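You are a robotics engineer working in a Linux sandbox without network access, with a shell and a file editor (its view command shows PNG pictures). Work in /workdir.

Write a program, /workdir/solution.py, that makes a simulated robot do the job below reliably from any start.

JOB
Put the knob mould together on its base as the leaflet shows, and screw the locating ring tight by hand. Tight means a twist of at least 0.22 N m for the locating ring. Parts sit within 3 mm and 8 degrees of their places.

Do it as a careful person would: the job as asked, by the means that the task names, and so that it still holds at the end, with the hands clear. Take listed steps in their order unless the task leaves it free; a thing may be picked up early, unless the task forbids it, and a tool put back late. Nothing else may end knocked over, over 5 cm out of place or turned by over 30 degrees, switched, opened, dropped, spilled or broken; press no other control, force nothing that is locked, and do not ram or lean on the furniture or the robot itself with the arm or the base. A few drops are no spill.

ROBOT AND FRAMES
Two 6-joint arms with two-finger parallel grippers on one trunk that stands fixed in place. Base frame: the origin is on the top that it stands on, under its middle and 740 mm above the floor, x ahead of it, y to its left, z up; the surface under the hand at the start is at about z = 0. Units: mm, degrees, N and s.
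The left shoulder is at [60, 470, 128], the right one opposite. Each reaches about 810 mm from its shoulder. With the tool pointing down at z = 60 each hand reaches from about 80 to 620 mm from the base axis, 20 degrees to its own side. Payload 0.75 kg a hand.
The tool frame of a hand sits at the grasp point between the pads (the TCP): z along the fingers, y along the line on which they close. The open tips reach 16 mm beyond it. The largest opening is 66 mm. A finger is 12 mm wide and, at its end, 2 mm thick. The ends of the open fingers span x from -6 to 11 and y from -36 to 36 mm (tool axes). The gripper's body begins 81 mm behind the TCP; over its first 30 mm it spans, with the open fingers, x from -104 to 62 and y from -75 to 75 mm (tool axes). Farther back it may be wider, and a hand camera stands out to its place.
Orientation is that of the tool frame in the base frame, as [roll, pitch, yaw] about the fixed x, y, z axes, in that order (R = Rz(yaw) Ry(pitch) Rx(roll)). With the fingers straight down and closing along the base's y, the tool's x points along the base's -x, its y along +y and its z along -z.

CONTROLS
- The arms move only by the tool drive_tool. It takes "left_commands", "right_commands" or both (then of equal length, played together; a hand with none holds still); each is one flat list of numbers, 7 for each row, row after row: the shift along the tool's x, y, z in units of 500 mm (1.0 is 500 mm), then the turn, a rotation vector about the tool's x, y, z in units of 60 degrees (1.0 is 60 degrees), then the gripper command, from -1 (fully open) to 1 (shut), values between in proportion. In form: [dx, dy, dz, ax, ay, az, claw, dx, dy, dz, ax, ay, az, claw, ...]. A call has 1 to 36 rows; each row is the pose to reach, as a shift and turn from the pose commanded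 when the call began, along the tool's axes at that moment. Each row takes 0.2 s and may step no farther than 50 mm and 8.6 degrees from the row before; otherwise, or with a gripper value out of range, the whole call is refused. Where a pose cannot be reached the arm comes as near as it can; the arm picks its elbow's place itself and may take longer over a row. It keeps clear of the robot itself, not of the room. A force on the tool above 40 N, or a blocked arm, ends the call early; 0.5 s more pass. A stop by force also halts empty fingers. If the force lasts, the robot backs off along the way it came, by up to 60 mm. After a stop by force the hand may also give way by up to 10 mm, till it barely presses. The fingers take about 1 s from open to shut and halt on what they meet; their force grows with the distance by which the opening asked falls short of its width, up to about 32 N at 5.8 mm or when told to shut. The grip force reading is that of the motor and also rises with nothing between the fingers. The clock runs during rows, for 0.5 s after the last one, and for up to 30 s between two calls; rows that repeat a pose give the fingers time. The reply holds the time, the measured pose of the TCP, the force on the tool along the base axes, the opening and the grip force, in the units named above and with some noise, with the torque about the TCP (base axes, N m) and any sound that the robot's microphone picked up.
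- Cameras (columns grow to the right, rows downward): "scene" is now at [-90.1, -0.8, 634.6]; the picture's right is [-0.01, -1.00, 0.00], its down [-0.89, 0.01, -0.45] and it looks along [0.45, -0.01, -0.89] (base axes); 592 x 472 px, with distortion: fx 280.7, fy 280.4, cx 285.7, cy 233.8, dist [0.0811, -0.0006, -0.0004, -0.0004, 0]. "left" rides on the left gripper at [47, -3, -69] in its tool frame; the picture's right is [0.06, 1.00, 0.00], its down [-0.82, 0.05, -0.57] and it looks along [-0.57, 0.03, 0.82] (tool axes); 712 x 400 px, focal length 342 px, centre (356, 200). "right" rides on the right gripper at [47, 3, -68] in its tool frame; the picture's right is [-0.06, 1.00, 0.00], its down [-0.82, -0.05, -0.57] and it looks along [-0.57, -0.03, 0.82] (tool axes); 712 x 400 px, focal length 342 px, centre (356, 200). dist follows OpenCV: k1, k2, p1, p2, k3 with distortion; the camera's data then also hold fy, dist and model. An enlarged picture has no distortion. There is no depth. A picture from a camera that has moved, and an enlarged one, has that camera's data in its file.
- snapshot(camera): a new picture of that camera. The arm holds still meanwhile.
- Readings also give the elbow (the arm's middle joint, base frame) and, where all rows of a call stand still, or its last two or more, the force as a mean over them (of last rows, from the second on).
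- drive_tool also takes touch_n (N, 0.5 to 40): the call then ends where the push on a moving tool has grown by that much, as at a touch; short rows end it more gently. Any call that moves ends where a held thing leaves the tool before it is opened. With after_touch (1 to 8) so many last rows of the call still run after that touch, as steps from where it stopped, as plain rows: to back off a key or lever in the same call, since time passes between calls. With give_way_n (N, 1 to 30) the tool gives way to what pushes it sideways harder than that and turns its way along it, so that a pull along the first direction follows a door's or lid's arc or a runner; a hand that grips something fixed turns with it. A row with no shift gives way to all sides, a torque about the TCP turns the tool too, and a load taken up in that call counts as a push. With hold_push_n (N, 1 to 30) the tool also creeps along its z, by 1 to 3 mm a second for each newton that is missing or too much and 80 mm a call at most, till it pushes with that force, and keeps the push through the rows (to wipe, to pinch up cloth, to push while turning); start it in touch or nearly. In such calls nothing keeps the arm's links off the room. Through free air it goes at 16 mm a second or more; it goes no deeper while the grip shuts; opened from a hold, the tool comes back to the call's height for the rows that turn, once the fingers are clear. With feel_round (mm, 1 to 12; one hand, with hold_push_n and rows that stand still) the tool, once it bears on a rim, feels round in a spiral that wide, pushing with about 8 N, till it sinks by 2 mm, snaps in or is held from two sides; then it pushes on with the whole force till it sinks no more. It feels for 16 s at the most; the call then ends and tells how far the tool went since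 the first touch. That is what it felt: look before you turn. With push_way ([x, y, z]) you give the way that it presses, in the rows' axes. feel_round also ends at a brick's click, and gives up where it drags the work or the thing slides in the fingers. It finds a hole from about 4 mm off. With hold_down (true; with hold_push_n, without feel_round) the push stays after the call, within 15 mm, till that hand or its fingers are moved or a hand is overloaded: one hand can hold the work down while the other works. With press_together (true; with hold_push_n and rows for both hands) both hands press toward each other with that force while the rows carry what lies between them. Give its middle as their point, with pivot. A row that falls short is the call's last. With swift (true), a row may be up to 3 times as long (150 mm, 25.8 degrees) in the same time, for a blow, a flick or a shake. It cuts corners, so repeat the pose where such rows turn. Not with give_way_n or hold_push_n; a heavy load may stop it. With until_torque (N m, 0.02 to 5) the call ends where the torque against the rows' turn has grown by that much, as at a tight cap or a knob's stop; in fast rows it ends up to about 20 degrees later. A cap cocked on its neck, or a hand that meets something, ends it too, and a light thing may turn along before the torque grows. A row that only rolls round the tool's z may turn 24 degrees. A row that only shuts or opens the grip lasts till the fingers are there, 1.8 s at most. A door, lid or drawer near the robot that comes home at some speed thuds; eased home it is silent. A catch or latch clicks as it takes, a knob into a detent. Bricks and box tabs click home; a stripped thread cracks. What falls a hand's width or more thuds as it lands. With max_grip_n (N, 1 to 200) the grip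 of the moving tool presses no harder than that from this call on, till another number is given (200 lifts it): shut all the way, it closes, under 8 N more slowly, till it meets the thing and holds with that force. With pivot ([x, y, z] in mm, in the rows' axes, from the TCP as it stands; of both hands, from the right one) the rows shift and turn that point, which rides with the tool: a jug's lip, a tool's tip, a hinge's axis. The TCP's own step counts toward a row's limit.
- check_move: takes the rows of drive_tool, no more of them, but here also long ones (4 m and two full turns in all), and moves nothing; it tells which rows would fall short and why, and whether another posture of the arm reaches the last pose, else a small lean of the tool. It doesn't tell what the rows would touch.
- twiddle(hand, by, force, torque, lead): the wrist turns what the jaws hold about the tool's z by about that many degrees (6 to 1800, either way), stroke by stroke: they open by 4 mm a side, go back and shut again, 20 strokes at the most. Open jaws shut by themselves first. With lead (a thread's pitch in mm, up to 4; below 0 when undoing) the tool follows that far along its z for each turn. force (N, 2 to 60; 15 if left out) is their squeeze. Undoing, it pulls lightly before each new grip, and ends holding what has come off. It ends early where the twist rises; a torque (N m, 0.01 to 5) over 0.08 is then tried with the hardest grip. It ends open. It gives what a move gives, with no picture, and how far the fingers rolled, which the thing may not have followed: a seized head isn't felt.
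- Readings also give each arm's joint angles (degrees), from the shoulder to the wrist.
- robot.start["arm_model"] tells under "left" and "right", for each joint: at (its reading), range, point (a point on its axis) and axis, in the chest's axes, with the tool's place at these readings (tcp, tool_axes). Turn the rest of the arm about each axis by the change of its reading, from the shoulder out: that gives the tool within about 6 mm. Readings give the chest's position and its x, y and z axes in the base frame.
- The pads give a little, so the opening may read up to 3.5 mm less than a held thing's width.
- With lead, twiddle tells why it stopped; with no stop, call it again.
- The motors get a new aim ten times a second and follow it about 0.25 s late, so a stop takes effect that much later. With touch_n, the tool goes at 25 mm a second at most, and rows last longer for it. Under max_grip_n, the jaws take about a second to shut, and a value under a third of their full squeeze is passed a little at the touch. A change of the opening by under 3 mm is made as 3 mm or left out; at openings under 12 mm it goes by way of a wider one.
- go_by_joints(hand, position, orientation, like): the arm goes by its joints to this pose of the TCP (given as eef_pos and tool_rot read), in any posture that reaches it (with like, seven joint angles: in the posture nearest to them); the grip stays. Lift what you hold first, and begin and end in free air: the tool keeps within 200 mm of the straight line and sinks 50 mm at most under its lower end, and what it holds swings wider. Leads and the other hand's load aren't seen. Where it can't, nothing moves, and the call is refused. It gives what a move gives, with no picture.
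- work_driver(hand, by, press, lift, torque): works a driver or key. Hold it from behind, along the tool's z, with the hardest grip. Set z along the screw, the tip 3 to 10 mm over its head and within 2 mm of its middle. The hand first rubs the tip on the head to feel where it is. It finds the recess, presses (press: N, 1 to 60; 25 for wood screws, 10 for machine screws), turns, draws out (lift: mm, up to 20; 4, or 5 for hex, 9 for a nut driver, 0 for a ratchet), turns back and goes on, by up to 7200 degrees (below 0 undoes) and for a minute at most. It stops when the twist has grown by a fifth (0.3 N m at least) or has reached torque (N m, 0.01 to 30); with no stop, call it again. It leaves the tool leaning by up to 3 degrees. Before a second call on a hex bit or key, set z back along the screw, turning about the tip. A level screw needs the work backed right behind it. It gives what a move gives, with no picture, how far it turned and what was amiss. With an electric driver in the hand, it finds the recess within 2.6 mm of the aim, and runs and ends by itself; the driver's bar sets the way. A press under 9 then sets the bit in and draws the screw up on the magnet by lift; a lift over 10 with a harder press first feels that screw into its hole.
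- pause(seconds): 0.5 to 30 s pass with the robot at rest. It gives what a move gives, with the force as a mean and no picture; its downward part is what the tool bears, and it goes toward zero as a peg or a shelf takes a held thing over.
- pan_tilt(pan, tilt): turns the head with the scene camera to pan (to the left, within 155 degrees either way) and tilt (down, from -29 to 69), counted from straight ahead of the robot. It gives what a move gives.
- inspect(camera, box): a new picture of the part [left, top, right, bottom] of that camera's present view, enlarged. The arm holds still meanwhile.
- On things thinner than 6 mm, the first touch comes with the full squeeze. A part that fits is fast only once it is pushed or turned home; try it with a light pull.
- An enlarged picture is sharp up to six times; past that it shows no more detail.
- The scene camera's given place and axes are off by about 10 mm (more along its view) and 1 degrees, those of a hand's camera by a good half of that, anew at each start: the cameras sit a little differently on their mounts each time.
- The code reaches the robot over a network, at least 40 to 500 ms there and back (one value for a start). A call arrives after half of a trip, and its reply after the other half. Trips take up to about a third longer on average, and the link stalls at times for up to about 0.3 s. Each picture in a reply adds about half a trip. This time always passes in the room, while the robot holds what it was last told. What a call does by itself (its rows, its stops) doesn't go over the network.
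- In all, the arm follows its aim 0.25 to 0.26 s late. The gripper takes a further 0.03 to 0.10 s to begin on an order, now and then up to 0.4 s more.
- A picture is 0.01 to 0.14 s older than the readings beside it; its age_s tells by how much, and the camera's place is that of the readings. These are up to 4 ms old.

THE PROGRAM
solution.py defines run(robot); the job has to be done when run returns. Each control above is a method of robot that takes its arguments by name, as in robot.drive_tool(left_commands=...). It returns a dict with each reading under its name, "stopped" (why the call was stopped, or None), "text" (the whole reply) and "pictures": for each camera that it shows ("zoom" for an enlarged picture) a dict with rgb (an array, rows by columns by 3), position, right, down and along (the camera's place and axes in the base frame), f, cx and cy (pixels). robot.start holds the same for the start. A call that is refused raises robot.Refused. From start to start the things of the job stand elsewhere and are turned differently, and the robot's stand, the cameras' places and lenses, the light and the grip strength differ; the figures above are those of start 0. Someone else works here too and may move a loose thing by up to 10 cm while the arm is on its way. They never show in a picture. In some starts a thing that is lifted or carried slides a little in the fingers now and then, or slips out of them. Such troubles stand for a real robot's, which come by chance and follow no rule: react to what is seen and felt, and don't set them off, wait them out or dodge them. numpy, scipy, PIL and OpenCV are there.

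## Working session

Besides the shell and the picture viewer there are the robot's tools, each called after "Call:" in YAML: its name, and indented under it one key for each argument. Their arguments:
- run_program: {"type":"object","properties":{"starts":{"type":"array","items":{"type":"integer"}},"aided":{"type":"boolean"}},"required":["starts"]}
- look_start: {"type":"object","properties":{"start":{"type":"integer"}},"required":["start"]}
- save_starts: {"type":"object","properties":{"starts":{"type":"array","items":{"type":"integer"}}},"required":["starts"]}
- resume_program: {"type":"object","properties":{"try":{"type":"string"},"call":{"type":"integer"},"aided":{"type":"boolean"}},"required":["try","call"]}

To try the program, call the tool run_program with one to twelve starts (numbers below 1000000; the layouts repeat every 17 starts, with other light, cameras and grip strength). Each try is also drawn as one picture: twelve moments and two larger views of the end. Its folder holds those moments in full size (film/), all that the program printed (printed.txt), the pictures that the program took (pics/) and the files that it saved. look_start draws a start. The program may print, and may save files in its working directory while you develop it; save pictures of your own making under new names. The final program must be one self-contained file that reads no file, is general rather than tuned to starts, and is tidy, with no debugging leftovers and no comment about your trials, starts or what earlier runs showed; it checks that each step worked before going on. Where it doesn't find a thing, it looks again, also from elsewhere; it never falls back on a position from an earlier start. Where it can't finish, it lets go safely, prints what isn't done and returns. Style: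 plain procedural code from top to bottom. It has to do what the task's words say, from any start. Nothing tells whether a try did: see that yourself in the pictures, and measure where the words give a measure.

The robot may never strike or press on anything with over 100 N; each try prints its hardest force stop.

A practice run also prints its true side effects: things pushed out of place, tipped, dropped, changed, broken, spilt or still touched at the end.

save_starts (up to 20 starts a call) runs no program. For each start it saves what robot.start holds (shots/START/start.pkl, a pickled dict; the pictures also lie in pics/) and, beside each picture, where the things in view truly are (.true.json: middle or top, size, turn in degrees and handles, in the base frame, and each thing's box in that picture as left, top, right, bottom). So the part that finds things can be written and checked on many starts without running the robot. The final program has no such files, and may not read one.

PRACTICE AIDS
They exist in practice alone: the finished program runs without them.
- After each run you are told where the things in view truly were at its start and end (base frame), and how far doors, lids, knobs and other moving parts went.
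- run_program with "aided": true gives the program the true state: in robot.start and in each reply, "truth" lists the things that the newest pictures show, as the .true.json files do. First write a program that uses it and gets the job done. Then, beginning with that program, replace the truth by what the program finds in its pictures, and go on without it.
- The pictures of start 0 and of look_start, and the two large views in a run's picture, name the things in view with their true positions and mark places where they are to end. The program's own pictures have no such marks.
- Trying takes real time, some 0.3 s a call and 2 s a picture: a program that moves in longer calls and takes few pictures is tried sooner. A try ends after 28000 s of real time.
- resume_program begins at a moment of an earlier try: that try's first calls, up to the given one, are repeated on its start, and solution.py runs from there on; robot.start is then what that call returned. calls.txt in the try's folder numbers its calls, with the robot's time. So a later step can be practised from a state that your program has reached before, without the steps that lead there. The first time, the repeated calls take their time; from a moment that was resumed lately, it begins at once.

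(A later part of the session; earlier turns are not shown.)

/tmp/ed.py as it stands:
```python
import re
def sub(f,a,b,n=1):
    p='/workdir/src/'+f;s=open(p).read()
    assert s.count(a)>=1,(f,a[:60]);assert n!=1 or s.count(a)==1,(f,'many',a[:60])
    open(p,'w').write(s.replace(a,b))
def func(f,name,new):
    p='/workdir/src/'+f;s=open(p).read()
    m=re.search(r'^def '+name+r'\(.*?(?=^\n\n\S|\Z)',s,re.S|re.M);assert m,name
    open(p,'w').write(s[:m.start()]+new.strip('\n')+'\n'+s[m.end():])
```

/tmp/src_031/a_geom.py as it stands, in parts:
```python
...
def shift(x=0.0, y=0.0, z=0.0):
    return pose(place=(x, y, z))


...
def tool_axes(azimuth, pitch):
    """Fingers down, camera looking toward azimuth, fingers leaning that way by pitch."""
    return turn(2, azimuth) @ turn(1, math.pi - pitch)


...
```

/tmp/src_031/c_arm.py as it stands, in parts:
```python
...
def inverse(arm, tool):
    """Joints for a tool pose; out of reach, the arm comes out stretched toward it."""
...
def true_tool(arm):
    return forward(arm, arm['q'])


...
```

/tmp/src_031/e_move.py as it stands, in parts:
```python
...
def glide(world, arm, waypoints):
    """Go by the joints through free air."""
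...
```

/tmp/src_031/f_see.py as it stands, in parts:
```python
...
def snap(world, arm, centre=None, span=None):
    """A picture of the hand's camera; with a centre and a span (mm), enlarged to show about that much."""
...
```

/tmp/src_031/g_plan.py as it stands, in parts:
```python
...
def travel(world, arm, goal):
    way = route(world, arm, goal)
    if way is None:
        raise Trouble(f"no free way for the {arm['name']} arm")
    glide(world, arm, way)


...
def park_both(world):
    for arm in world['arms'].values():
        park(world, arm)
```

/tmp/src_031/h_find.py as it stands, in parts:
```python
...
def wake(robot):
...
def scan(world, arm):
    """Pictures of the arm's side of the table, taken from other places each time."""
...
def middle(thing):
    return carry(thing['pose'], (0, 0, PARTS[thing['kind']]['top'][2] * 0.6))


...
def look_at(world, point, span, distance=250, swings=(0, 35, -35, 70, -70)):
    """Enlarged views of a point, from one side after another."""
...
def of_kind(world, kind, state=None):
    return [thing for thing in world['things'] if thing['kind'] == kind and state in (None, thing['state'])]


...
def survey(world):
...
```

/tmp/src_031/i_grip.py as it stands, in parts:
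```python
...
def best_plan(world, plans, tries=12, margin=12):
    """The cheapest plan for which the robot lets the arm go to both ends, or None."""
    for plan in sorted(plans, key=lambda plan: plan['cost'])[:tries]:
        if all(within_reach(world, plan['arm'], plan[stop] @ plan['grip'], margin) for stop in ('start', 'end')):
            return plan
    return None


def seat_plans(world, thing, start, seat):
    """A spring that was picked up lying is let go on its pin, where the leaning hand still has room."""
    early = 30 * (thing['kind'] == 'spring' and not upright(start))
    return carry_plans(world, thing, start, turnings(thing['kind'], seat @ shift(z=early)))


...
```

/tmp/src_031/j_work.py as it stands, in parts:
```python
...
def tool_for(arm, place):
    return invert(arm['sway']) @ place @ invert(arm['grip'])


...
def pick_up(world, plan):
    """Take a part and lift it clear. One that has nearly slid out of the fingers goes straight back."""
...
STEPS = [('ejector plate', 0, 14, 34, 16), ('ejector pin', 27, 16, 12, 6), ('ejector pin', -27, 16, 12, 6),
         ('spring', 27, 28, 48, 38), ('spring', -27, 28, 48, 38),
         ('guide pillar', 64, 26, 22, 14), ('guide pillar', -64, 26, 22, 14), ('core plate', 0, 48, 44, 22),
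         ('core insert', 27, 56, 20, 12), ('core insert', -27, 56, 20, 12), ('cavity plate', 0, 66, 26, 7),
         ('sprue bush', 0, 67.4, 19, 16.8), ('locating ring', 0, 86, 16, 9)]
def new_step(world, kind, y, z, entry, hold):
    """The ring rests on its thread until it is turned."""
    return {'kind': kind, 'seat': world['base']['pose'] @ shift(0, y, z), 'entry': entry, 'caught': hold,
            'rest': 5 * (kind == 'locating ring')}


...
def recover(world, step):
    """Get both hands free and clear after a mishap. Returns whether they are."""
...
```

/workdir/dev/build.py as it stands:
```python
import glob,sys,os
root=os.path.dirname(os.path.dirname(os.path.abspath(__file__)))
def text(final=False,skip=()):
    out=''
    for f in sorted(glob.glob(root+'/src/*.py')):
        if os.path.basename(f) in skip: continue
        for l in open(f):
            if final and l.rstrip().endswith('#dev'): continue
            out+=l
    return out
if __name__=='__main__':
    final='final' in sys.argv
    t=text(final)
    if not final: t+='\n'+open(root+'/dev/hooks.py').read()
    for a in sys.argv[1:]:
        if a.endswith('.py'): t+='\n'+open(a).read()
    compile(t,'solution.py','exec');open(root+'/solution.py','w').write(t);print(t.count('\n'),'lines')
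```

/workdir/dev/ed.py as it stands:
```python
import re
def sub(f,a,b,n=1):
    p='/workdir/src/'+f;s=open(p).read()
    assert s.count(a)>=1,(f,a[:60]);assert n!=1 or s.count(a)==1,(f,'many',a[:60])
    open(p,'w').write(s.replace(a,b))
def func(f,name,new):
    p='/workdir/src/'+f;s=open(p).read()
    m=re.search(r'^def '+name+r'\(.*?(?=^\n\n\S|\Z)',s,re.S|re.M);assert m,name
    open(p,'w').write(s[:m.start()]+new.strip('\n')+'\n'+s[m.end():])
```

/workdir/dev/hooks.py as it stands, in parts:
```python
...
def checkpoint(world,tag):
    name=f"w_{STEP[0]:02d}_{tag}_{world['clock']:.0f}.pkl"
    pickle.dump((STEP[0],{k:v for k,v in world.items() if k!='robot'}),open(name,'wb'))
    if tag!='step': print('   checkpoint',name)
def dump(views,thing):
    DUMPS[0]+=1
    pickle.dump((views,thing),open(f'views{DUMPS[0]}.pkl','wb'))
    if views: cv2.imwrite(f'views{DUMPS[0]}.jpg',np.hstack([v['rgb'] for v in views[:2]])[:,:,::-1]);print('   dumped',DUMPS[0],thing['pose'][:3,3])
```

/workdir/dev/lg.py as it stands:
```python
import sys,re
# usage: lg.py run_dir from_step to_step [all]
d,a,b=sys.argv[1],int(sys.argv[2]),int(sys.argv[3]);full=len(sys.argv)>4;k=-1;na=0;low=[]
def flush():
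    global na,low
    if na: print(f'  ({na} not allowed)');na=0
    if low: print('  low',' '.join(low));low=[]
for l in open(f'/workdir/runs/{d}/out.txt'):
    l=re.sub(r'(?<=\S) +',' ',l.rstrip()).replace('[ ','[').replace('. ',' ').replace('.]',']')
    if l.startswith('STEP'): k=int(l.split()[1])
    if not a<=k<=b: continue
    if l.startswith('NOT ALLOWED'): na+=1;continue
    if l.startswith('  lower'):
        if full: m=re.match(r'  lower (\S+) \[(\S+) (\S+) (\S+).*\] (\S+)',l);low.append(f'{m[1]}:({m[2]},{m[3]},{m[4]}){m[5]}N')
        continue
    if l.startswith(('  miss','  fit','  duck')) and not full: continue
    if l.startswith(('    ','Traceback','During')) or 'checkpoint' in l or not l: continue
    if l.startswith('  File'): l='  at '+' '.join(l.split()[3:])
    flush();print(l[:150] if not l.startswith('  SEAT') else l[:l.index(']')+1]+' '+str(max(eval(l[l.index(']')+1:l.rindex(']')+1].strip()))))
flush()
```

Call:
run_program:
  starts: [54,55,57,58,59,60,61,64,66,67,51,62]

```text
start 54: the program ran to its end; ended at 1773 s after 1508 calls; force stops 0; side effects: none; picture: runs/031_start54/film.png
truly, at the start (base frame, mm): ejector plate middle [131.0, 330.0, 7.0], turned -150.0 degrees; core plate middle [315.0, 267.0, 9.0], turned -57.0 degrees; cavity plate middle [393.0, 70.0, 14.0], turned 93.0 degrees; ejector pin middle [355.0, -105.0, 34.0], turned -90.0 degrees; guide pillar middle [355.0, -255.0, 37.0], turned -90.0 degrees; return spring middle [440.0, -149.0, 10.0], turned 148.0 degrees; core insert middle [153.0, -118.0, 10.0], turned 100.0 degrees; ejector pin middle [355.0, -155.0, 34.0], turned -90.0 degrees; guide pillar middle [355.0, -305.0, 37.0], turned -90.0 degrees; return spring middle [247.0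, -243.0, 10.0], turned 40.0 degrees; core insert middle [262.0, -80.0, 10.0], turned 39.0 degrees; sprue bush middle [532.0, -237.0, 18.0], turned 60.0 degrees; locating ring middle [247.0, -391.0, 10.0], turned 52.0 degrees; mould base middle [290.0, 60.0, 24.0], turned -90.0 degrees; mould leaflet middle [567.0, 142.0, 133.0], turned -98.0 degrees; hot end leaflet middle [638.0, -560.0, 133.0], turned -90.0 degrees
truly, at the end (base frame, mm): ejector plate middle [290.0, 60.0, 21.0], turned -90.0 degrees; core plate middle [290.0, 60.0, 57.0], turned -90.0 degrees; cavity plate middle [290.0, 61.0, 80.0], turned 89.0 degrees; guide pillar middle [290.0, -4.0, 59.0], turned -59.0 degrees; guide pillar middle [290.0, 124.0, 59.0], turned -64.0 degrees; sprue bush middle [290.0, 61.0, 85.0], turned 107.0 degrees; locating ring middle [290.0, 61.0, 96.0], turned -8.0 degrees; mould base middle [290.0, 60.0, 24.0], turned -90.0 degrees; blue test plug middle [224.0, 686.0, 6.0], turned 0.0 degrees; red test plug middle [272.0, 686.0, 6.0], turned 0.0 degrees

start 55: the program ran to its end; ended at 2344 s after 1839 calls; force stops 0; side effects: none; picture: runs/031_start55/film.png
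truly, at the start (base frame, mm): ejector plate middle [159.0, 209.0, 7.0], turned 105.0 degrees; core plate middle [429.0, 167.0, 9.0], turned -91.0 degrees; cavity plate middle [463.0, 346.0, 14.0], turned -134.0 degrees; ejector pin middle [355.0, -155.0, 34.0], turned -90.0 degrees; ejector pin middle [355.0, -205.0, 34.0], turned -90.0 degrees; core insert middle [366.0, -64.0, 10.0], turned -176.0 degrees; sprue bush middle [418.0, -177.0, 18.0], turned 146.0 degrees; locating ring middle [269.0, -247.0, 10.0], turned -143.0 degrees; mould base middle [290.0, 10.0, 24.0], turned -90.0 degrees; mould leaflet middle [575.0, -24.0, 133.0], turned -92.0 degrees; hot end leaflet middle [639.0, -610.0, 133.0], turned -90.0 degrees
truly, at the end (base frame, mm): ejector plate middle [290.0, 10.0, 21.0], turned 91.0 degrees; core plate middle [290.0, 10.0, 57.0], turned -90.0 degrees; cavity plate middle [289.0, 9.0, 80.0], turned 90.0 degrees; guide pillar middle [290.0, -54.0, 59.0], turned -60.0 degrees; guide pillar middle [290.0, 74.0, 59.0], turned -44.0 degrees; sprue bush middle [289.0, 9.0, 85.0], turned -156.0 degrees; locating ring middle [436.0, -144.0, 10.0], turned -97.0 degrees

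start 57: the program ran to its end; ended at 1627 s after 1152 calls; force stops 1, the hardest at 40 N; side effects: none; picture: runs/031_start57/film.png
truly, at the start (base frame, mm): ejector plate middle [160.0, 254.0, 7.0], turned -53.0 degrees; core plate middle [238.0, 602.0, 9.0], turned -19.0 degrees; cavity plate middle [473.0, 580.0, 14.0], turned 84.0 degrees; ejector pin middle [355.0, 95.0, 34.0], turned -90.0 degrees; guide pillar middle [355.0, -55.0, 37.0], turned -90.0 degrees; return spring middle [439.0, 274.0, 10.0], turned -71.0 degrees; core insert middle [319.0, -148.0, 10.0], turned 61.0 degrees; ejector pin middle [355.0, 45.0, 34.0], turned -90.0 degrees; guide pillar middle [355.0, -105.0, 37.0], turned -90.0 degrees; core insert middle [291.0, 130.0, 10.0], turned -88.0 degrees; sprue bush middle [466.0, -21.0, 18.0], turned 33.0 degrees; locating ring middle [447.0, 118.0, 10.0], turned 43.0 degrees; mould base middle [290.0, 260.0, 24.0], turned -90.0 degrees; mould leaflet middle [605.0, 255.0, 133.0], turned -87.0 degrees
truly, at the end (base frame, mm): ejector plate middle [290.0, 260.0, 21.0], turned -90.0 degrees; core plate middle [290.0, 260.0, 57.0], turned -90.0 degrees; cavity plate middle [290.0, 261.0, 80.0], turned -91.0 degrees; guide pillar middle [290.0, 324.0, 59.0], turned -59.0 degrees; guide pillar middle [290.0, 196.0, 59.0], turned -90.0 degrees; sprue bush middle [290.0, 260.0, 85.0], turned 53.0 degrees; locating ring middle [290.0, 261.0, 96.0], turned -9.0 degrees; wide nozzle middle [350.0, -630.0, 251.0], turned -90.0 degrees; flanged outlet tube middle [350.0, -630.0, 191.0], turned -90.0 degrees; mould base middle [290.0, 260.0, 24.0], turned -90.0 degrees; screw-on guard middle [350.0, -630.0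, 160.0], turned -90.0 degrees; stripped gun body middle [350.0, -565.0, 75.0], turned -90.0 degrees; mould leaflet middle [605.0, 255.0, 133.0], turned -87.0 degrees

start 58: the program ran to its end; ended at 1607 s after 1172 calls; force stops 2, the hardest at 40 N; side effects: none; picture: runs/031_start58/film.png
truly, at the start (base frame, mm): ejector plate middle [143.0, 299.0, 7.0], turned -75.0 degrees; core plate middle [253.0, 241.0, 9.0], turned -94.0 degrees; cavity plate middle [429.0, 341.0, 14.0], turned 160.0 degrees; ejector pin middle [305.0, -155.0, 34.0], turned -90.0 degrees; guide pillar middle [305.0, -305.0, 37.0], turned -90.0 degrees; return spring middle [30.0, 78.0, 10.0], turned 142.0 degrees; core insert middle [148.0, -247.0, 10.0], turned -34.0 degrees; ejector pin middle [305.0, -205.0, 34.0], turned -90.0 degrees; guide pillar middle [305.0, -355.0, 37.0], turned -90.0 degrees; return spring middle [328.0, -56.0, 10.0], turned -156.0 degrees; core insert middle [385.0, -413.0, 10.0], turned -71.0 degrees; sprue bush middle [244.0, -313.0, 18.0], turned -21.0 degrees; locating ring middle [407.0, -336.0, 10.0], turned 144.0 degrees; mould base middle [240.0, 10.0, 24.0], turned -90.0 degrees; mould leaflet middle [539.0, -9.0, 133.0], turned -91.0 degrees; hot end leaflet middle [588.0, -610.0, 133.0], turned -90.0 degrees
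truly, at the end (base frame, mm): ejector plate middle [240.0, 10.0, 21.0], turned -90.0 degrees; core plate middle [240.0, 10.0, 57.0], turned -90.0 degrees; cavity plate middle [240.0, 11.0, 80.0], turned 89.0 degrees; guide pillar middle [240.0, -54.0, 59.0], turned -64.0 degrees; guide pillar middle [241.0, 74.0, 59.0], turned -43.0 degrees; sprue bush middle [240.0, 11.0, 85.0], turned 40.0 degrees; locating ring middle [240.0, 11.0, 96.0], turned -166.0 degrees; red test plug middle [222.0, 636.0, 6.0], turned 0.0 degrees; brown test plug middle [270.0, 636.0, 6.0], turned 0.0 degrees; blue test plug middle [174.0, 636.0, 6.0], turned 0.0 degrees; yellow test plug middle [318.0, 636.0, 6.0], turned 0.0 degrees

start 59: the program ran to its end; ended at 1482 s after 1171 calls; force stops 2, the hardest at 41 N; side effects: none; picture: runs/031_start59/film.png
truly, at the start (base frame, mm): ejector plate middle [96.0, 204.0, 7.0], turned 76.0 degrees; core plate middle [343.0, 243.0, 9.0], turned -96.0 degrees; cavity plate middle [425.0, 196.0, 14.0], turned -90.0 degrees; ejector pin middle [355.0, -205.0, 34.0], turned -90.0 degrees; guide pillar middle [355.0, -355.0, 37.0], turned -90.0 degrees; return spring middle [108.0, -203.0, 10.0], turned 139.0 degrees; core insert middle [191.0, 67.0, 10.0], turned 142.0 degrees; ejector pin middle [355.0, -255.0, 34.0], turned -90.0 degrees; guide pillar middle [355.0, -405.0, 37.0], turned -90.0 degrees; return spring middle [474.0, -36.0, 10.0], turned 0.0 degrees; core insert middle [171.0, -362.0, 10.0], turned 43.0 degrees; sprue bush middle [297.0, -171.0, 18.0], turned -45.0 degrees; locating ring middle [262.0, -245.0, 10.0], turned -151.0 degrees; mould base middle [290.0, -40.0, 24.0], turned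 -90.0 degrees; mould leaflet middle [609.0, -81.0, 133.0], turned -94.0 degrees
truly, at the end (base frame, mm): ejector plate middle [290.0, -40.0, 21.0], turned 90.0 degrees; core plate middle [290.0, -41.0, 57.0], turned -90.0 degrees; cavity plate middle [290.0, -41.0, 80.0], turned -91.0 degrees; guide pillar middle [289.0, -105.0, 59.0], turned -42.0 degrees; guide pillar middle [290.0, 23.0, 59.0], turned -38.0 degrees; sprue bush middle [290.0, -41.0, 85.0], turned -31.0 degrees; locating ring middle [290.0, -41.0, 96.0], turned -146.0 degrees; blue test plug middle [224.0, 586.0, 6.0], turned 0.0 degrees; red test plug middle [272.0, 586.0, 6.0], turned 0.0 degrees; brown test plug middle [320.0, 586.0, 6.0], turned 0.0 degrees; yellow test plug middle [368.0, 586.0, 6.0], turned 0.0 degrees; black test plug middle [248.0, 646.0, 6.0], turned 0.0 degrees; purple test plug middle [294.0, 646.0, 6.0], turned 180.0 degrees; green test plug middle [344.0, 646.0, 6.0], turned 0.0 degrees; mould base middle [290.0, -40.0, 24.0], turned -90.0 degrees

start 60: the program ran to its end; ended at 1697 s after 1235 calls; force stops 2, the hardest at 40 N; side effects: none; picture: runs/031_start60/film.png
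truly, at the start (base frame, mm): ejector plate middle [149.0, 294.0, 7.0], turned -134.0 degrees; core plate middle [255.0, 270.0, 9.0], turned 89.0 degrees; cavity plate middle [482.0, 292.0, 14.0], turned -160.0 degrees; ejector pin middle [355.0, -205.0, 34.0], turned -90.0 degrees; guide pillar middle [355.0, -355.0, 37.0], turned -90.0 degrees; return spring middle [509.0, -363.0, 10.0], turned 175.0 degrees; core insert middle [160.0, -38.0, 10.0], turned 171.0 degrees; ejector pin middle [355.0, -255.0, 34.0], turned -90.0 degrees; guide pillar middle [355.0, -405.0, 37.0], turned -90.0 degrees; return spring middle [262.0, -183.0, 10.0], turned 0.0 degrees; core insert middle [352.0, -482.0, 10.0], turned -30.0 degrees; sprue bush middle [194.0, -338.0, 18.0], turned -84.0 degrees; locating ring middle [404.0, -292.0, 10.0], turned 139.0 degrees; mould base middle [290.0, -40.0, 24.0], turned -90.0 degrees; mould leaflet middle [595.0, -32.0, 133.0], turned -91.0 degrees
truly, at the end (base frame, mm): ejector plate middle [290.0, -40.0, 21.0], turned 90.0 degrees; core plate middle [290.0, -40.0, 57.0], turned 89.0 degrees; cavity plate middle [290.0, -40.0, 80.0], turned 89.0 degrees; guide pillar middle [289.0, -104.0, 59.0], turned -45.0 degrees; guide pillar middle [290.0, 24.0, 59.0], turned -45.0 degrees; sprue bush middle [290.0, -40.0, 85.0], turned -70.0 degrees; locating ring middle [290.0, -40.0, 96.0], turned 172.0 degrees; blue test plug middle [224.0, 586.0, 6.0], turned 0.0 degrees; red test plug middle [272.0, 586.0, 6.0], turned 0.0 degrees; brown test plug middle [320.0, 586.0, 6.0], turned 0.0 degrees; yellow test plug middle [368.0, 586.0, 6.0], turned 0.0 degrees; black test plug middle [248.0, 646.0, 6.0], turned 0.0 degrees; purple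 test plug middle [294.0, 646.0, 6.0], turned 180.0 degrees; green test plug middle [344.0, 646.0, 6.0], turned 0.0 degrees; mould base middle [290.0, -40.0, 24.0], turned -90.0 degrees

start 61: the program ran to its end; ended at 1634 s after 1234 calls; force stops 2, the hardest at 44 N; side effects: none; picture: runs/031_start61/film.png
truly, at the start (base frame, mm): ejector plate middle [68.0, 295.0, 7.0], turned 76.0 degrees; core plate middle [262.0, 326.0, 9.0], turned 82.0 degrees; cavity plate middle [432.0, 398.0, 14.0], turned 37.0 degrees; ejector pin middle [355.0, -105.0, 34.0], turned -90.0 degrees; guide pillar middle [355.0, -255.0, 37.0], turned -90.0 degrees; ejector pin middle [355.0, -155.0, 34.0], turned -90.0 degrees; guide pillar middle [355.0, -305.0, 37.0], turned -90.0 degrees; core insert middle [512.0, -275.0, 10.0], turned 97.0 degrees; locating ring middle [404.0, 20.0, 10.0], turned 45.0 degrees; mould base middle [290.0, 60.0, 24.0], turned -90.0 degrees; mould leaflet middle [551.0, -19.0, 133.0], turned -90.0 degrees
truly, at the end (base frame, mm): ejector plate middle [290.0, 60.0, 21.0], turned 89.0 degrees; core plate middle [290.0, 60.0, 57.0], turned 90.0 degrees; cavity plate middle [290.0, 61.0, 80.0], turned -91.0 degrees; guide pillar middle [289.0, -4.0, 59.0], turned -75.0 degrees; guide pillar middle [290.0, 124.0, 59.0], turned -75.0 degrees; sprue bush middle [289.0, 61.0, 85.0], turned -57.0 degrees; locating ring middle [290.0, 61.0, 96.0], turned 62.0 degrees; mould base middle [290.0, 60.0, 24.0], turned -90.0 degrees

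start 64: the program ran to its end; ended at 1934 s after 1312 calls; force stops 0; side effects: none; picture: runs/031_start64/film.png
truly, at the start (base frame, mm): ejector plate middle [21.0, 217.0, 7.0], turned 137.0 degrees; core plate middle [197.0, 325.0, 9.0], turned -83.0 degrees; cavity plate middle [354.0, 323.0, 14.0], turned -97.0 degrees; ejector pin middle [305.0, -105.0, 34.0], turned -90.0 degrees; guide pillar middle [305.0, -255.0, 37.0], turned -90.0 degrees; core insert middle [341.0, 39.0, 10.0], turned -147.0 degrees; ejector pin middle [305.0, -155.0, 34.0], turned -90.0 degrees; guide pillar middle [305.0, -305.0, 37.0], turned -90.0 degrees; return spring middle [394.0, -3.0, 10.0], turned -7.0 degrees; locating ring middle [383.0, -165.0, 10.0], turned 104.0 degrees; mould base middle [240.0, 60.0, 24.0], turned -90.0 degrees; mould leaflet middle [565.0, 3.0, 133.0], turned -86.0 degrees
truly, at the end (base frame, mm): ejector plate middle [240.0, 60.0, 21.0], turned 90.0 degrees; core plate middle [240.0, 61.0, 57.0], turned -90.0 degrees; cavity plate middle [240.0, 61.0, 80.0], turned -91.0 degrees; guide pillar middle [240.0, -4.0, 59.0], turned -61.0 degrees; guide pillar middle [241.0, 124.0, 59.0], turned -42.0 degrees; sprue bush middle [240.0, 61.0, 85.0], turned 172.0 degrees; locating ring middle [240.0, 61.0, 96.0], turned 151.0 degrees; mould base middle [240.0, 60.0, 24.0], turned -90.0 degrees

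start 66: the program ran to its end; ended at 1670 s after 1171 calls; force stops 0; side effects: none; picture: runs/031_start66/film.png
truly, at the start (base frame, mm): core plate middle [289.0, 330.0, 9.0], turned -68.0 degrees; cavity plate middle [479.0, 406.0, 14.0], turned 177.0 degrees; ejector pin middle [305.0, -55.0, 34.0], turned -90.0 degrees; guide pillar middle [305.0, -205.0, 37.0], turned -90.0 degrees; return spring middle [257.0, -283.0, 10.0], turned 172.0 degrees; core insert middle [341.0, 130.0, 10.0], turned 145.0 degrees; ejector pin middle [305.0, -105.0, 34.0], turned -90.0 degrees; guide pillar middle [305.0, -255.0, 37.0], turned -90.0 degrees; mould base middle [240.0, 110.0, 24.0], turned -90.0 degrees; mould leaflet middle [531.0, 136.0, 133.0], turned -100.0 degrees
truly, at the end (base frame, mm): ejector plate middle [240.0, 110.0, 21.0], turned -89.0 degrees; core plate middle [240.0, 110.0, 57.0], turned -90.0 degrees; cavity plate middle [240.0, 111.0, 80.0], turned 89.0 degrees; guide pillar middle [240.0, 174.0, 59.0], turned 153.0 degrees; guide pillar middle [240.0, 46.0, 59.0], turned -58.0 degrees; sprue bush middle [240.0, 111.0, 85.0], turned 81.0 degrees; locating ring middle [240.0, 111.0, 96.0], turned 80.0 degrees; mould base middle [240.0, 110.0, 24.0], turned -90.0 degrees; mould leaflet middle [531.0, 136.0, 133.0], turned -100.0 degrees; hot end leaflet middle [588.0, -510.0, 133.0], turned -90.0 degrees

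start 67: the program ran to its end; ended at 1768 s after 1240 calls; force stops 1, the hardest at 40 N; side effects: none; picture: runs/031_start67/film.png
truly, at the start (base frame, mm): ejector plate middle [164.0, 158.0, 7.0], turned -113.0 degrees; core plate middle [230.0, 329.0, 9.0], turned 40.0 degrees; cavity plate middle [405.0, 278.0, 14.0], turned 79.0 degrees; ejector pin middle [355.0, -105.0, 34.0], turned -90.0 degrees; guide pillar middle [355.0, -255.0, 37.0], turned -90.0 degrees; return spring middle [391.0, 162.0, 10.0], turned -161.0 degrees; core insert middle [442.0, -200.0, 10.0], turned -61.0 degrees; ejector pin middle [355.0, -155.0, 34.0], turned -90.0 degrees; guide pillar middle [355.0, -305.0, 37.0], turned -90.0 degrees; return spring middle [320.0, -304.0, 10.0], turned -148.0 degrees; core insert middle [243.0, -196.0, 10.0], turned -55.0 degrees; sprue bush middle [227.0, -315.0, 18.0], turned -17.0 degrees; locating ring middle [136.0, -93.0, 10.0], turned 145.0 degrees; mould base middle [290.0, 60.0, 24.0], turned -90.0 degrees; mould leaflet middle [585.0, 49.0, 133.0], turned -92.0 degrees
truly, at the end (base frame, mm): ejector plate middle [290.0, 60.0, 21.0], turned -90.0 degrees; core plate middle [290.0, 60.0, 57.0], turned -90.0 degrees; cavity plate middle [290.0, 60.0, 80.0], turned 89.0 degrees; guide pillar middle [290.0, -4.0, 59.0], turned -61.0 degrees; guide pillar middle [291.0, 124.0, 59.0], turned -43.0 degrees; sprue bush middle [290.0, 61.0, 85.0], turned 15.0 degrees; locating ring middle [290.0, 60.0, 96.0], turned 119.0 degrees; mould base middle [290.0, 60.0, 24.0], turned -90.0 degrees

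start 51: the program ran to its end; ended at 2081 s after 1309 calls; force stops 1, the hardest at 47 N; side effects: none; picture: runs/031_start51/film.png
truly, at the start (base frame, mm): cavity plate middle [382.0, 236.0, 14.0], turned -90.0 degrees; ejector pin middle [305.0, -155.0, 34.0], turned -90.0 degrees; guide pillar middle [305.0, -305.0, 37.0], turned -90.0 degrees; return spring middle [385.0, -170.0, 10.0], turned 83.0 degrees; ejector pin middle [305.0, -205.0, 34.0], turned -90.0 degrees; guide pillar middle [305.0, -355.0, 37.0], turned -90.0 degrees; core insert middle [323.0, -68.0, 10.0], turned -75.0 degrees; locating ring middle [384.0, -81.0, 10.0], turned -32.0 degrees; mould base middle [240.0, 10.0, 24.0], turned -90.0 degrees; mould leaflet middle [553.0, -38.0, 133.0], turned -98.0 degrees
truly, at the end (base frame, mm): ejector plate middle [240.0, 10.0, 21.0], turned 90.0 degrees; core plate middle [240.0, 11.0, 57.0], turned -90.0 degrees; cavity plate middle [240.0, 11.0, 80.0], turned -91.0 degrees; guide pillar middle [240.0, -53.0, 59.0], turned -62.0 degrees; sprue bush middle [240.0, 11.0, 85.0], turned -148.0 degrees; locating ring middle [240.0, 11.0, 96.0], turned -45.0 degrees

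start 62: the program ran to its end; ended at 1795 s after 1343 calls; force stops 1, the hardest at 43 N; side effects: none; picture: runs/031_start62/film.png
truly, at the start (base frame, mm): core plate middle [254.0, 352.0, 9.0], turned -91.0 degrees; cavity plate middle [362.0, 188.0, 14.0], turned -89.0 degrees; ejector pin middle [305.0, -155.0, 34.0], turned -90.0 degrees; guide pillar middle [305.0, -305.0, 37.0], turned -90.0 degrees; ejector pin middle [305.0, -205.0, 34.0], turned -90.0 degrees; guide pillar middle [305.0, -355.0, 37.0], turned -90.0 degrees; return spring middle [362.0, -174.0, 10.0], turned 135.0 degrees; core insert middle [411.0, 50.0, 10.0], turned 64.0 degrees; sprue bush middle [473.0, -205.0, 18.0], turned -115.0 degrees; locating ring middle [329.0, -83.0, 10.0], turned 68.0 degrees; mould base middle [240.0, 10.0, 24.0], turned -90.0 degrees; mould leaflet middle [551.0, 47.0, 133.0], turned -92.0 degrees
truly, at the end (base frame, mm): ejector plate middle [240.0, 10.0, 21.0], turned 91.0 degrees; core plate middle [240.0, 10.0, 57.0], turned -90.0 degrees; cavity plate middle [240.0, 10.0, 80.0], turned -91.0 degrees; guide pillar middle [240.0, -54.0, 59.0], turned -63.0 degrees; sprue bush middle [240.0, 11.0, 85.0], turned -130.0 degrees; locating ring middle [240.0, 10.0, 96.0], turned 28.0 degrees
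```

```bash
cd /workdir; cp -r src /tmp/src_031; for d in runs/031_*; do echo "== $d $(grep -c . $d/out.txt) $(tail -2 $d/out.txt | tr '\n' ' ' | cut -c1-100)"; grep -E "^(Trying|Clearing)" $d/out.txt | cut -c1-110 | uniq -c; done; python dev/lg.py 031_start55 12 13 | head -60
```

```text
== runs/031_start51 219 DONE cpu 108 mem 251 
      1 Trying again: the ejector plate is not where it was.
== runs/031_start54 357 DONE cpu 118 mem 255 
== runs/031_start55 318 FAILED the locating ring could not be fitted cpu 197 mem 257 
      1 Trying again: the spring is not where it was.
      1 Trying again: the locating ring is not between the fingers.
      2 Trying again: the locating ring does not go in.
      7 Trying again: the locating ring is not where it was.
== runs/031_start57 167 DONE cpu 104 mem 247 
      1 Trying again: the locating ring is not where it was.
== runs/031_start58 158 DONE cpu 121 mem 254 
== runs/031_start59 166 DONE cpu 112 mem 254 
== runs/031_start60 180 DONE cpu 113 mem 263 
      1 Trying again: the left arm was stopped (stopped in row 3 (left hand): the force on the tool passed its limit a
== runs/031_start61 185 DONE cpu 133 mem 255 
== runs/031_start62 194 DONE cpu 118 mem 255 
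== runs/031_start64 190 DONE cpu 113 mem 254 
== runs/031_start66 180 DONE cpu 102 mem 247 
== runs/031_start67 180 DONE cpu 115 mem 258 
STEP 12 locating ring 1623 fit 127
PLAN locating ring right 0.7 [265 -248 -2] [287 9 86] [53 -83 131 -19 25 38] [65 -56 72 -2 54 6]
  grip [0.94, 0.94, 0.94] [0.2 0.2 -0.1 0.1 -0.1 -0 ]
   >> stopped in row 25 (right hand): the held thing left the tool; the commanded pose is now the measured one
Trying again: the locating ring is not between the fingers.
  MOULD [1 1.4 0.6 0.4 -1.3 0.1] [np.float64(0.85), np.float64(0.85), np.float64(0.46), np.float64(0.23), np.float64(0.85)]
  SEAT locating ring [-1.16 -0.24 1.62 0.34 -0.96 -0 ] 0.15
  SEAT locating ring [-0.43 -0.4 2.54 0.37 -1.19 -0 ] 0.15
  SEAT locating ring [-0.49 -0.23 16.52 -2.5 -0.24 -0 ] 0.19
   dumped 2 [286.84 8.68 0 ]
PLAN locating ring right 1.0 [428 -148 -2] [287 9 86] [41 -55 90 2 36 -6] [65 -56 72 -2 54 6]
  grip [0.66, 0.48, 0.46] [0.3 0.3 0 0.1 0.1 -0 ]
  grip [0.7, 0.44, 0.45] [0.1 0 -0.1 0.1 -0.3 -0 ]
  grip [0.67, 0.47, 0.46] [0 -0 -0 -0 -0 0]
  grip [0.69, 0.44, 0.46] [-0 -0 0 -0.1 0 -0 ]
  grip [0.68, 0.5, 0.44] [0 0 0 -0 0 -0]
Trying again: the locating ring does not go in.
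  grip [0.69, 0.47, 0.48] [-0 -0 0 -0 0 0]
  grip [0.68, 0.68, 0.48] [-0.1 -0 0 -0.1 0.3 0 ]
  MOULD [0.6 1.4 0.7 0.5 -1.2 0.1] [np.float64(0.87), np.float64(0.87), np.float64(0.27), np.float64(0.24), np.float64(0.87)]
PLAN locating ring right 1.4 [430 -145 -1] [287 9 86] [44 -58 98 -19 23 30] [66 -61 83 -5 38 9]
  grip [0.6, 0.49, 0.49] [0.7 0.4 0.5 -0 -0.3 -0 ]
  grip [0.62, 0.43, 0.44] [0.1 0.1 -0 0.2 -0.2 0 ]
  grip [0.61, 0.49, 0.49] [0 -0 -0 0 0 -0]
  grip [0.6, 0.47, 0.45] [0 0 -0 -0 0 0]
  grip [0.6, 0.48, 0.45] [-0 -0 0 -0 -0 -0]
Trying again: the locating ring does not go in.
  grip [0.62, 0.46, 0.49] [-0.1 -0.1 0.1 -0.1 0 -0 ]
  grip [0.61, 0.49, 0.48] [0.1 0 -0.1 -0.3 0.4 -0 ]
  MOULD [1 1.5 0.6 0.4 -1.2 0.2] [np.float64(0.86), np.float64(0.86), np.float64(0.29), np.float64(0.22), np.float64(0.86)]
PLAN locating ring right 1.2 [433 -144 -1] [287 9 86] [47 -51 83 -20 47 60] [65 -56 72 -2 54 6]
Trying again: the locating ring is not where it was.
  MOULD [1.1 1.3 0.8 0.5 -1.3 0.1] [np.float64(0.85), np.float64(0.85), np.float64(0.25), np.float64(0.85), np.float64(0.22)]
   dumped 3 [432.58 -144.19 -0.82]
PLAN locating ring right 1.2 [432 -146 -1] [287 9 86] [47 -52 84 -20 46 60] [65 -56 72 -2 54 6]
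Trying again: the locating ring is not where it was.
  MOULD [1 1.7 0.5 0.5 -1.3 0.2] [np.float64(0.88), np.float64(0.88), np.float64(0.29), np.float64(0.88), np.float64(0.24)]
   dumped 4 [432.24 -145.66 -1.22]
PLAN locating ring right 1.2 [432 -146 -1] [287 9 86] [47 -52 84 -20 46 60] [65 -56 72 -2 54 6]
Trying again: the locating ring is not where it was.
  MOULD [1.1 1.4 0.8 0.4 -1.2 0.1] [np.float64(0.87), np.float64(0.87), np.float64(0.87), np.float64(0.24), np.float64(0.15)]
   dumped 5 [432.27 -145.66 -1.3 ]
PLAN locating ring right 1.2 [433 -146 -1] [287 9 86] [47 -52 84 -20 46 60] [65 -56 72 -2 54 6]
Trying again: the locating ring is not where it was.
  MOULD [1.2 1.4 1 0.4 -1.3 0.2] [np.float64(0.86), np.float64(0.86), np.float64(0.4), np.float64(0.21), np.float64(0.86)]
   dumped 6 [432.55 -145.6 -1.37]
PLAN locating ring right 1.2 [432 -146 -1] [287 9 86] [47 -52 84 -20 46 60] [65 -56 72 -2 54 6]
Trying again: the locating ring is not where it was.
  MOULD [1.1 1.6 0.5 0.5 -1.3 0.2] [np.float64(0.87), np.float64(0.87), np.float64(0.3), np.float64(0.23), np.float64(0.87)]
   dumped 7 [432.47 -145.84 -1.46]
PLAN locating ring right 1.2 [432 -146 -1] [287 9 86] [47 -52 84 -21 46 60] [65 -56 72 -2 54 6]
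Trying again: the locating ring is not where it was.
  MOULD [0.9 1.5 0.7 0.5 -1.3 0.1] [np.float64(0.85), np.float64(0.85), np.float64(0.3), np.float64(0.23), np.float64(0.85)]
   dumped 8 [432.32 -145.58 -1.4 ]
PLAN locating ring right 1.2 [432 -146 -1] [287 9 86] [47 -52 84 -20 46 60] [65 -56 72 -2 54 6]
Trying again: the locating ring is not where it was.
  at 2066, in run
  at 1990, in do_step
<run_path>.Trouble: the locating ring could not be fitted
FAILED the locating ring could not be fitted
```

```bash
cd /workdir; python dev/lg.py 031_start55 12 13 all | sed -n 1,32p | grep -E "fit" | cut -c1-60 | head -12;  python - <<'E'
import cv2,numpy as np,glob
d='runs/031_start55/'
a=[cv2.resize(cv2.imread(d+f'fit{n:03d}.jpg'),(712,400)) for n in (129,133,135,136)]
cv2.imwrite('/tmp/v.jpg',np.vstack([np.hstack(a[:2]),np.hstack(a[2:])]))
E
grep -n "" runs/031_start55/calls.txt | awk '$2>1640 && $2<1690' | cut -d: -f2 | tr '\n' ';'; ls runs/031_start55/*.pkl
```

```text
STEP 12 locating ring 1623 fit 127
  fit130 locating ring sup [0.15] n [53] x [-1.7 -0.3 -1.7 0
  fit131 locating ring sup [0.15] n [52] x [-0.6 -0.6 -1.2 0
  fit132 locating ring sup [0.19] n [68] x [-0.7 -0.3 0.8 -1
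  fit133 locating ring sup [0.62] n [258] x [-0.3 -0 -1 -0.5
  fit134 locating ring sup [0.59] n [239] x [-0.1 0.2 0.5 -0
  fit135 locating ring sup [0.62] n [211] x [-0 0.1 0.5 -0.3
  fit136 locating ring sup [0.66] n [287] x [-0 0.2 0 0 0 0 
  fit137 locating ring sup [0.66] n [172] x [-0.3 -0 0.1 -0.
  fit138 locating ring sup [0.54 0.84 0.95 0.66 0.8 0 0 0 0.
  fit139 locating ring sup [0.55 0.86 0.95 0.92 0.77 0 0 0 0
  fit140 locating ring sup [0.7] n [181] x [-0 -0.1 0.1 0.1 
1311 1641.3 s drive_tool;1312 1641.5 s check_move;1313 1645.0 s drive_tool;1314 1645.1 s snapshot;1315 1645.8 s check_move;1316 1651.8 s drive_tool;1317 1652.8 s drive_tool;1318 1653.8 s drive_tool;1319 1655.3 s drive_tool;1320 1655.5 s check_move;1321 1658.1 s drive_tool;1322 1658.2 s check_move;1323 1663.0 s drive_tool;1324 1663.8 s go_by_joints;1325 1663.9 s check_move;1326 1664.0 s check_move;1327 1667.8 s drive_tool;1328 1667.9 s snapshot;1329 1671.4 s check_move;1330 1671.5 s check_move;1331 1673.5 s drive_tool;1332 1673.5 s inspect;1333 1674.5 s check_move;1334 1674.6 s check_move;1335 1677.6 s drive_tool;1336 1677.7 s inspect;1337 1678.6 s check_move;1338 1678.7 s check_move;1339 1683.3 s drive_tool;1340 1683.4 s inspect;1341 1684.3 s check_move;1342 1684.4 s check_move;1343 1687.4 s drive_tool;1344 1687.5 s snapshot;1345 1687.7 s check_move;1346 1687.8 s check_move;runs/031_start55/views1.pkl
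runs/031_start55/views2.pkl
runs/031_start55/views3.pkl
runs/031_start55/views4.pkl
runs/031_start55/views5.pkl
runs/031_start55/views6.pkl
runs/031_start55/views7.pkl
runs/031_start55/views8.pkl
runs/031_start55/w_00_step_271.pkl
runs/031_start55/w_01_step_377.pkl
runs/031_start55/w_02_step_437.pkl
runs/031_start55/w_03_step_557.pkl
runs/031_start55/w_04_step_666.pkl
runs/031_start55/w_04_trouble_686.pkl
runs/031_start55/w_05_step_789.pkl
runs/031_start55/w_06_step_874.pkl
runs/031_start55/w_07_step_942.pkl
runs/031_start55/w_08_step_1180.pkl
runs/031_start55/w_09_step_1304.pkl
runs/031_start55/w_10_step_1435.pkl
runs/031_start55/w_11_step_1500.pkl
runs/031_start55/w_12_step_1623.pkl
runs/031_start55/w_12_trouble_1652.pkl
runs/031_start55/w_12_trouble_1832.pkl
runs/031_start55/w_12_trouble_1985.pkl
runs/031_start55/w_12_trouble_2038.pkl
runs/031_start55/w_12_trouble_2087.pkl
runs/031_start55/w_12_trouble_2136.pkl
runs/031_start55/w_12_trouble_2185.pkl
runs/031_start55/w_12_trouble_2234.pkl
runs/031_start55/w_12_trouble_2284.pkl
runs/031_start55/w_12_trouble_2334.pkl
```

View /tmp/v.jpg

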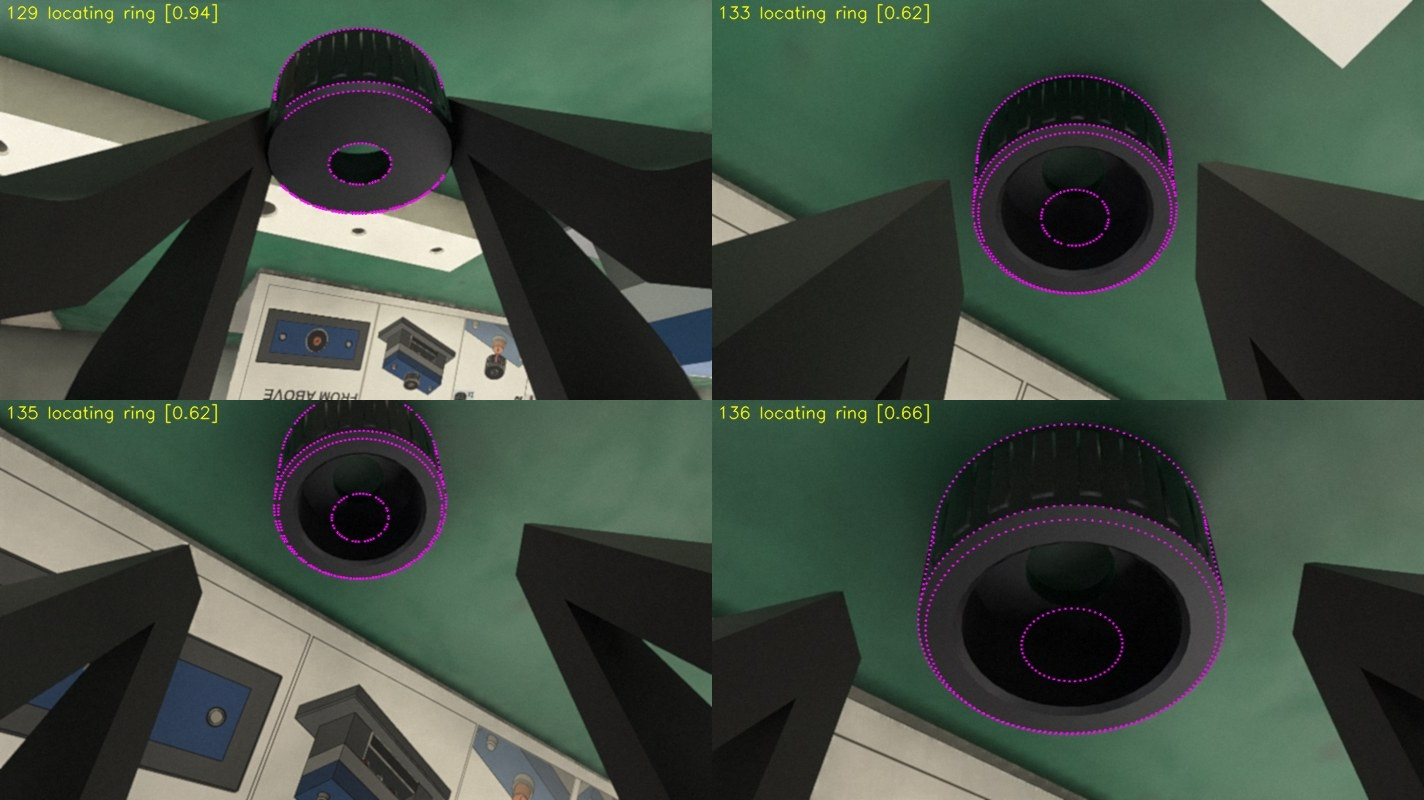

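```bash
cd /workdir; cat > dev/drop.py <<'E'
# practice only: let a held part go in mid-carry
DROP=[None];OPEN_AT=[None]
_as_rows,_send=as_rows,send
def as_rows(arm,aims):
    out=_as_rows(arm,aims)
    if OPEN_AT[0] is not None:
        rows=next(iter(out.values()))
        for k in range(max(0,len(aims)-OPEN_AT[0]),len(aims)): rows[7*k+6]=float(np.clip(1-(arm['width']+9)/33.5,-1,1))
    return out
def send(world,arm,aims,**options):
    if DROP[0] is not None and arm['held'] and sys._getframe(1).f_code.co_name=='glide':
        k=max(6,int(len(aims)*DROP[0]));DROP[0]=None
        if k>30: _send(world,arm,aims[:k-20]);aims=aims[k-20:];k=20
        OPEN_AT[0]=4
        try: _send(world,arm,aims[:k])
        finally:
            OPEN_AT[0]=None;print('DROPPED at',true_tool(arm)[:3,3].round())
    else: _send(world,arm,aims,**options)
E
cat > dev/drop_main.py <<'E'
def run(robot):
    np.set_printoptions(precision=2,suppress=True,linewidth=170)
    sys.stdout=open('out.txt','w',buffering=1)
    try:
        world=wake(robot);survey(world);rnd=np.random.default_rng(int(abs(world['base']['pose'][0,3])*1000))
        for k in (1,5,3,8,11,12,2,6,4,9):
            step=new_step(world,*STEPS[k]);kind=step['kind']
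            park_both(world)
            plan=best_plan(world,[p for t in of_kind(world,kind,'loose') for p in seat_plans(world,t,t['pose'],step['seat'])])
            if not plan: continue
            arm=plan['arm']
            try:
                pick_up(world,plan);DROP[0]=rnd.uniform(0.35,0.8)
                travel(world,arm,inverse(arm,tool_for(arm,plan['end']@shift(z=step['entry']+22))))
            except Trouble as t: print(t)
            DROP[0]=None;recover(world,step)
            if plan['thing']['state']=='lost' and k in (1,5,2,6):
                dump(list(itertools.islice(look_at(world,middle(plan['thing'])*(1,1,0),None,340),3)),plan['thing'])
        views=[]
        for arm in world['arms'].values():
            park_both(world);views+=scan(world,arm)
        dump(views,world['base']);park_both(world);checkpoint(world,'dropped')
        for arm in world['arms'].values(): glide(world,arm,[inverse(arm,shift(250,170*arm['side'],330)@tool_axes(-0.3*arm['side'],0))]);snap(world,arm)
    except Exception as e: traceback.print_exc(file=sys.stdout);print('FAILED',e)
E
python dev/build.py dev/drop.py dev/drop_main.py
```

```text
2093 lines
```

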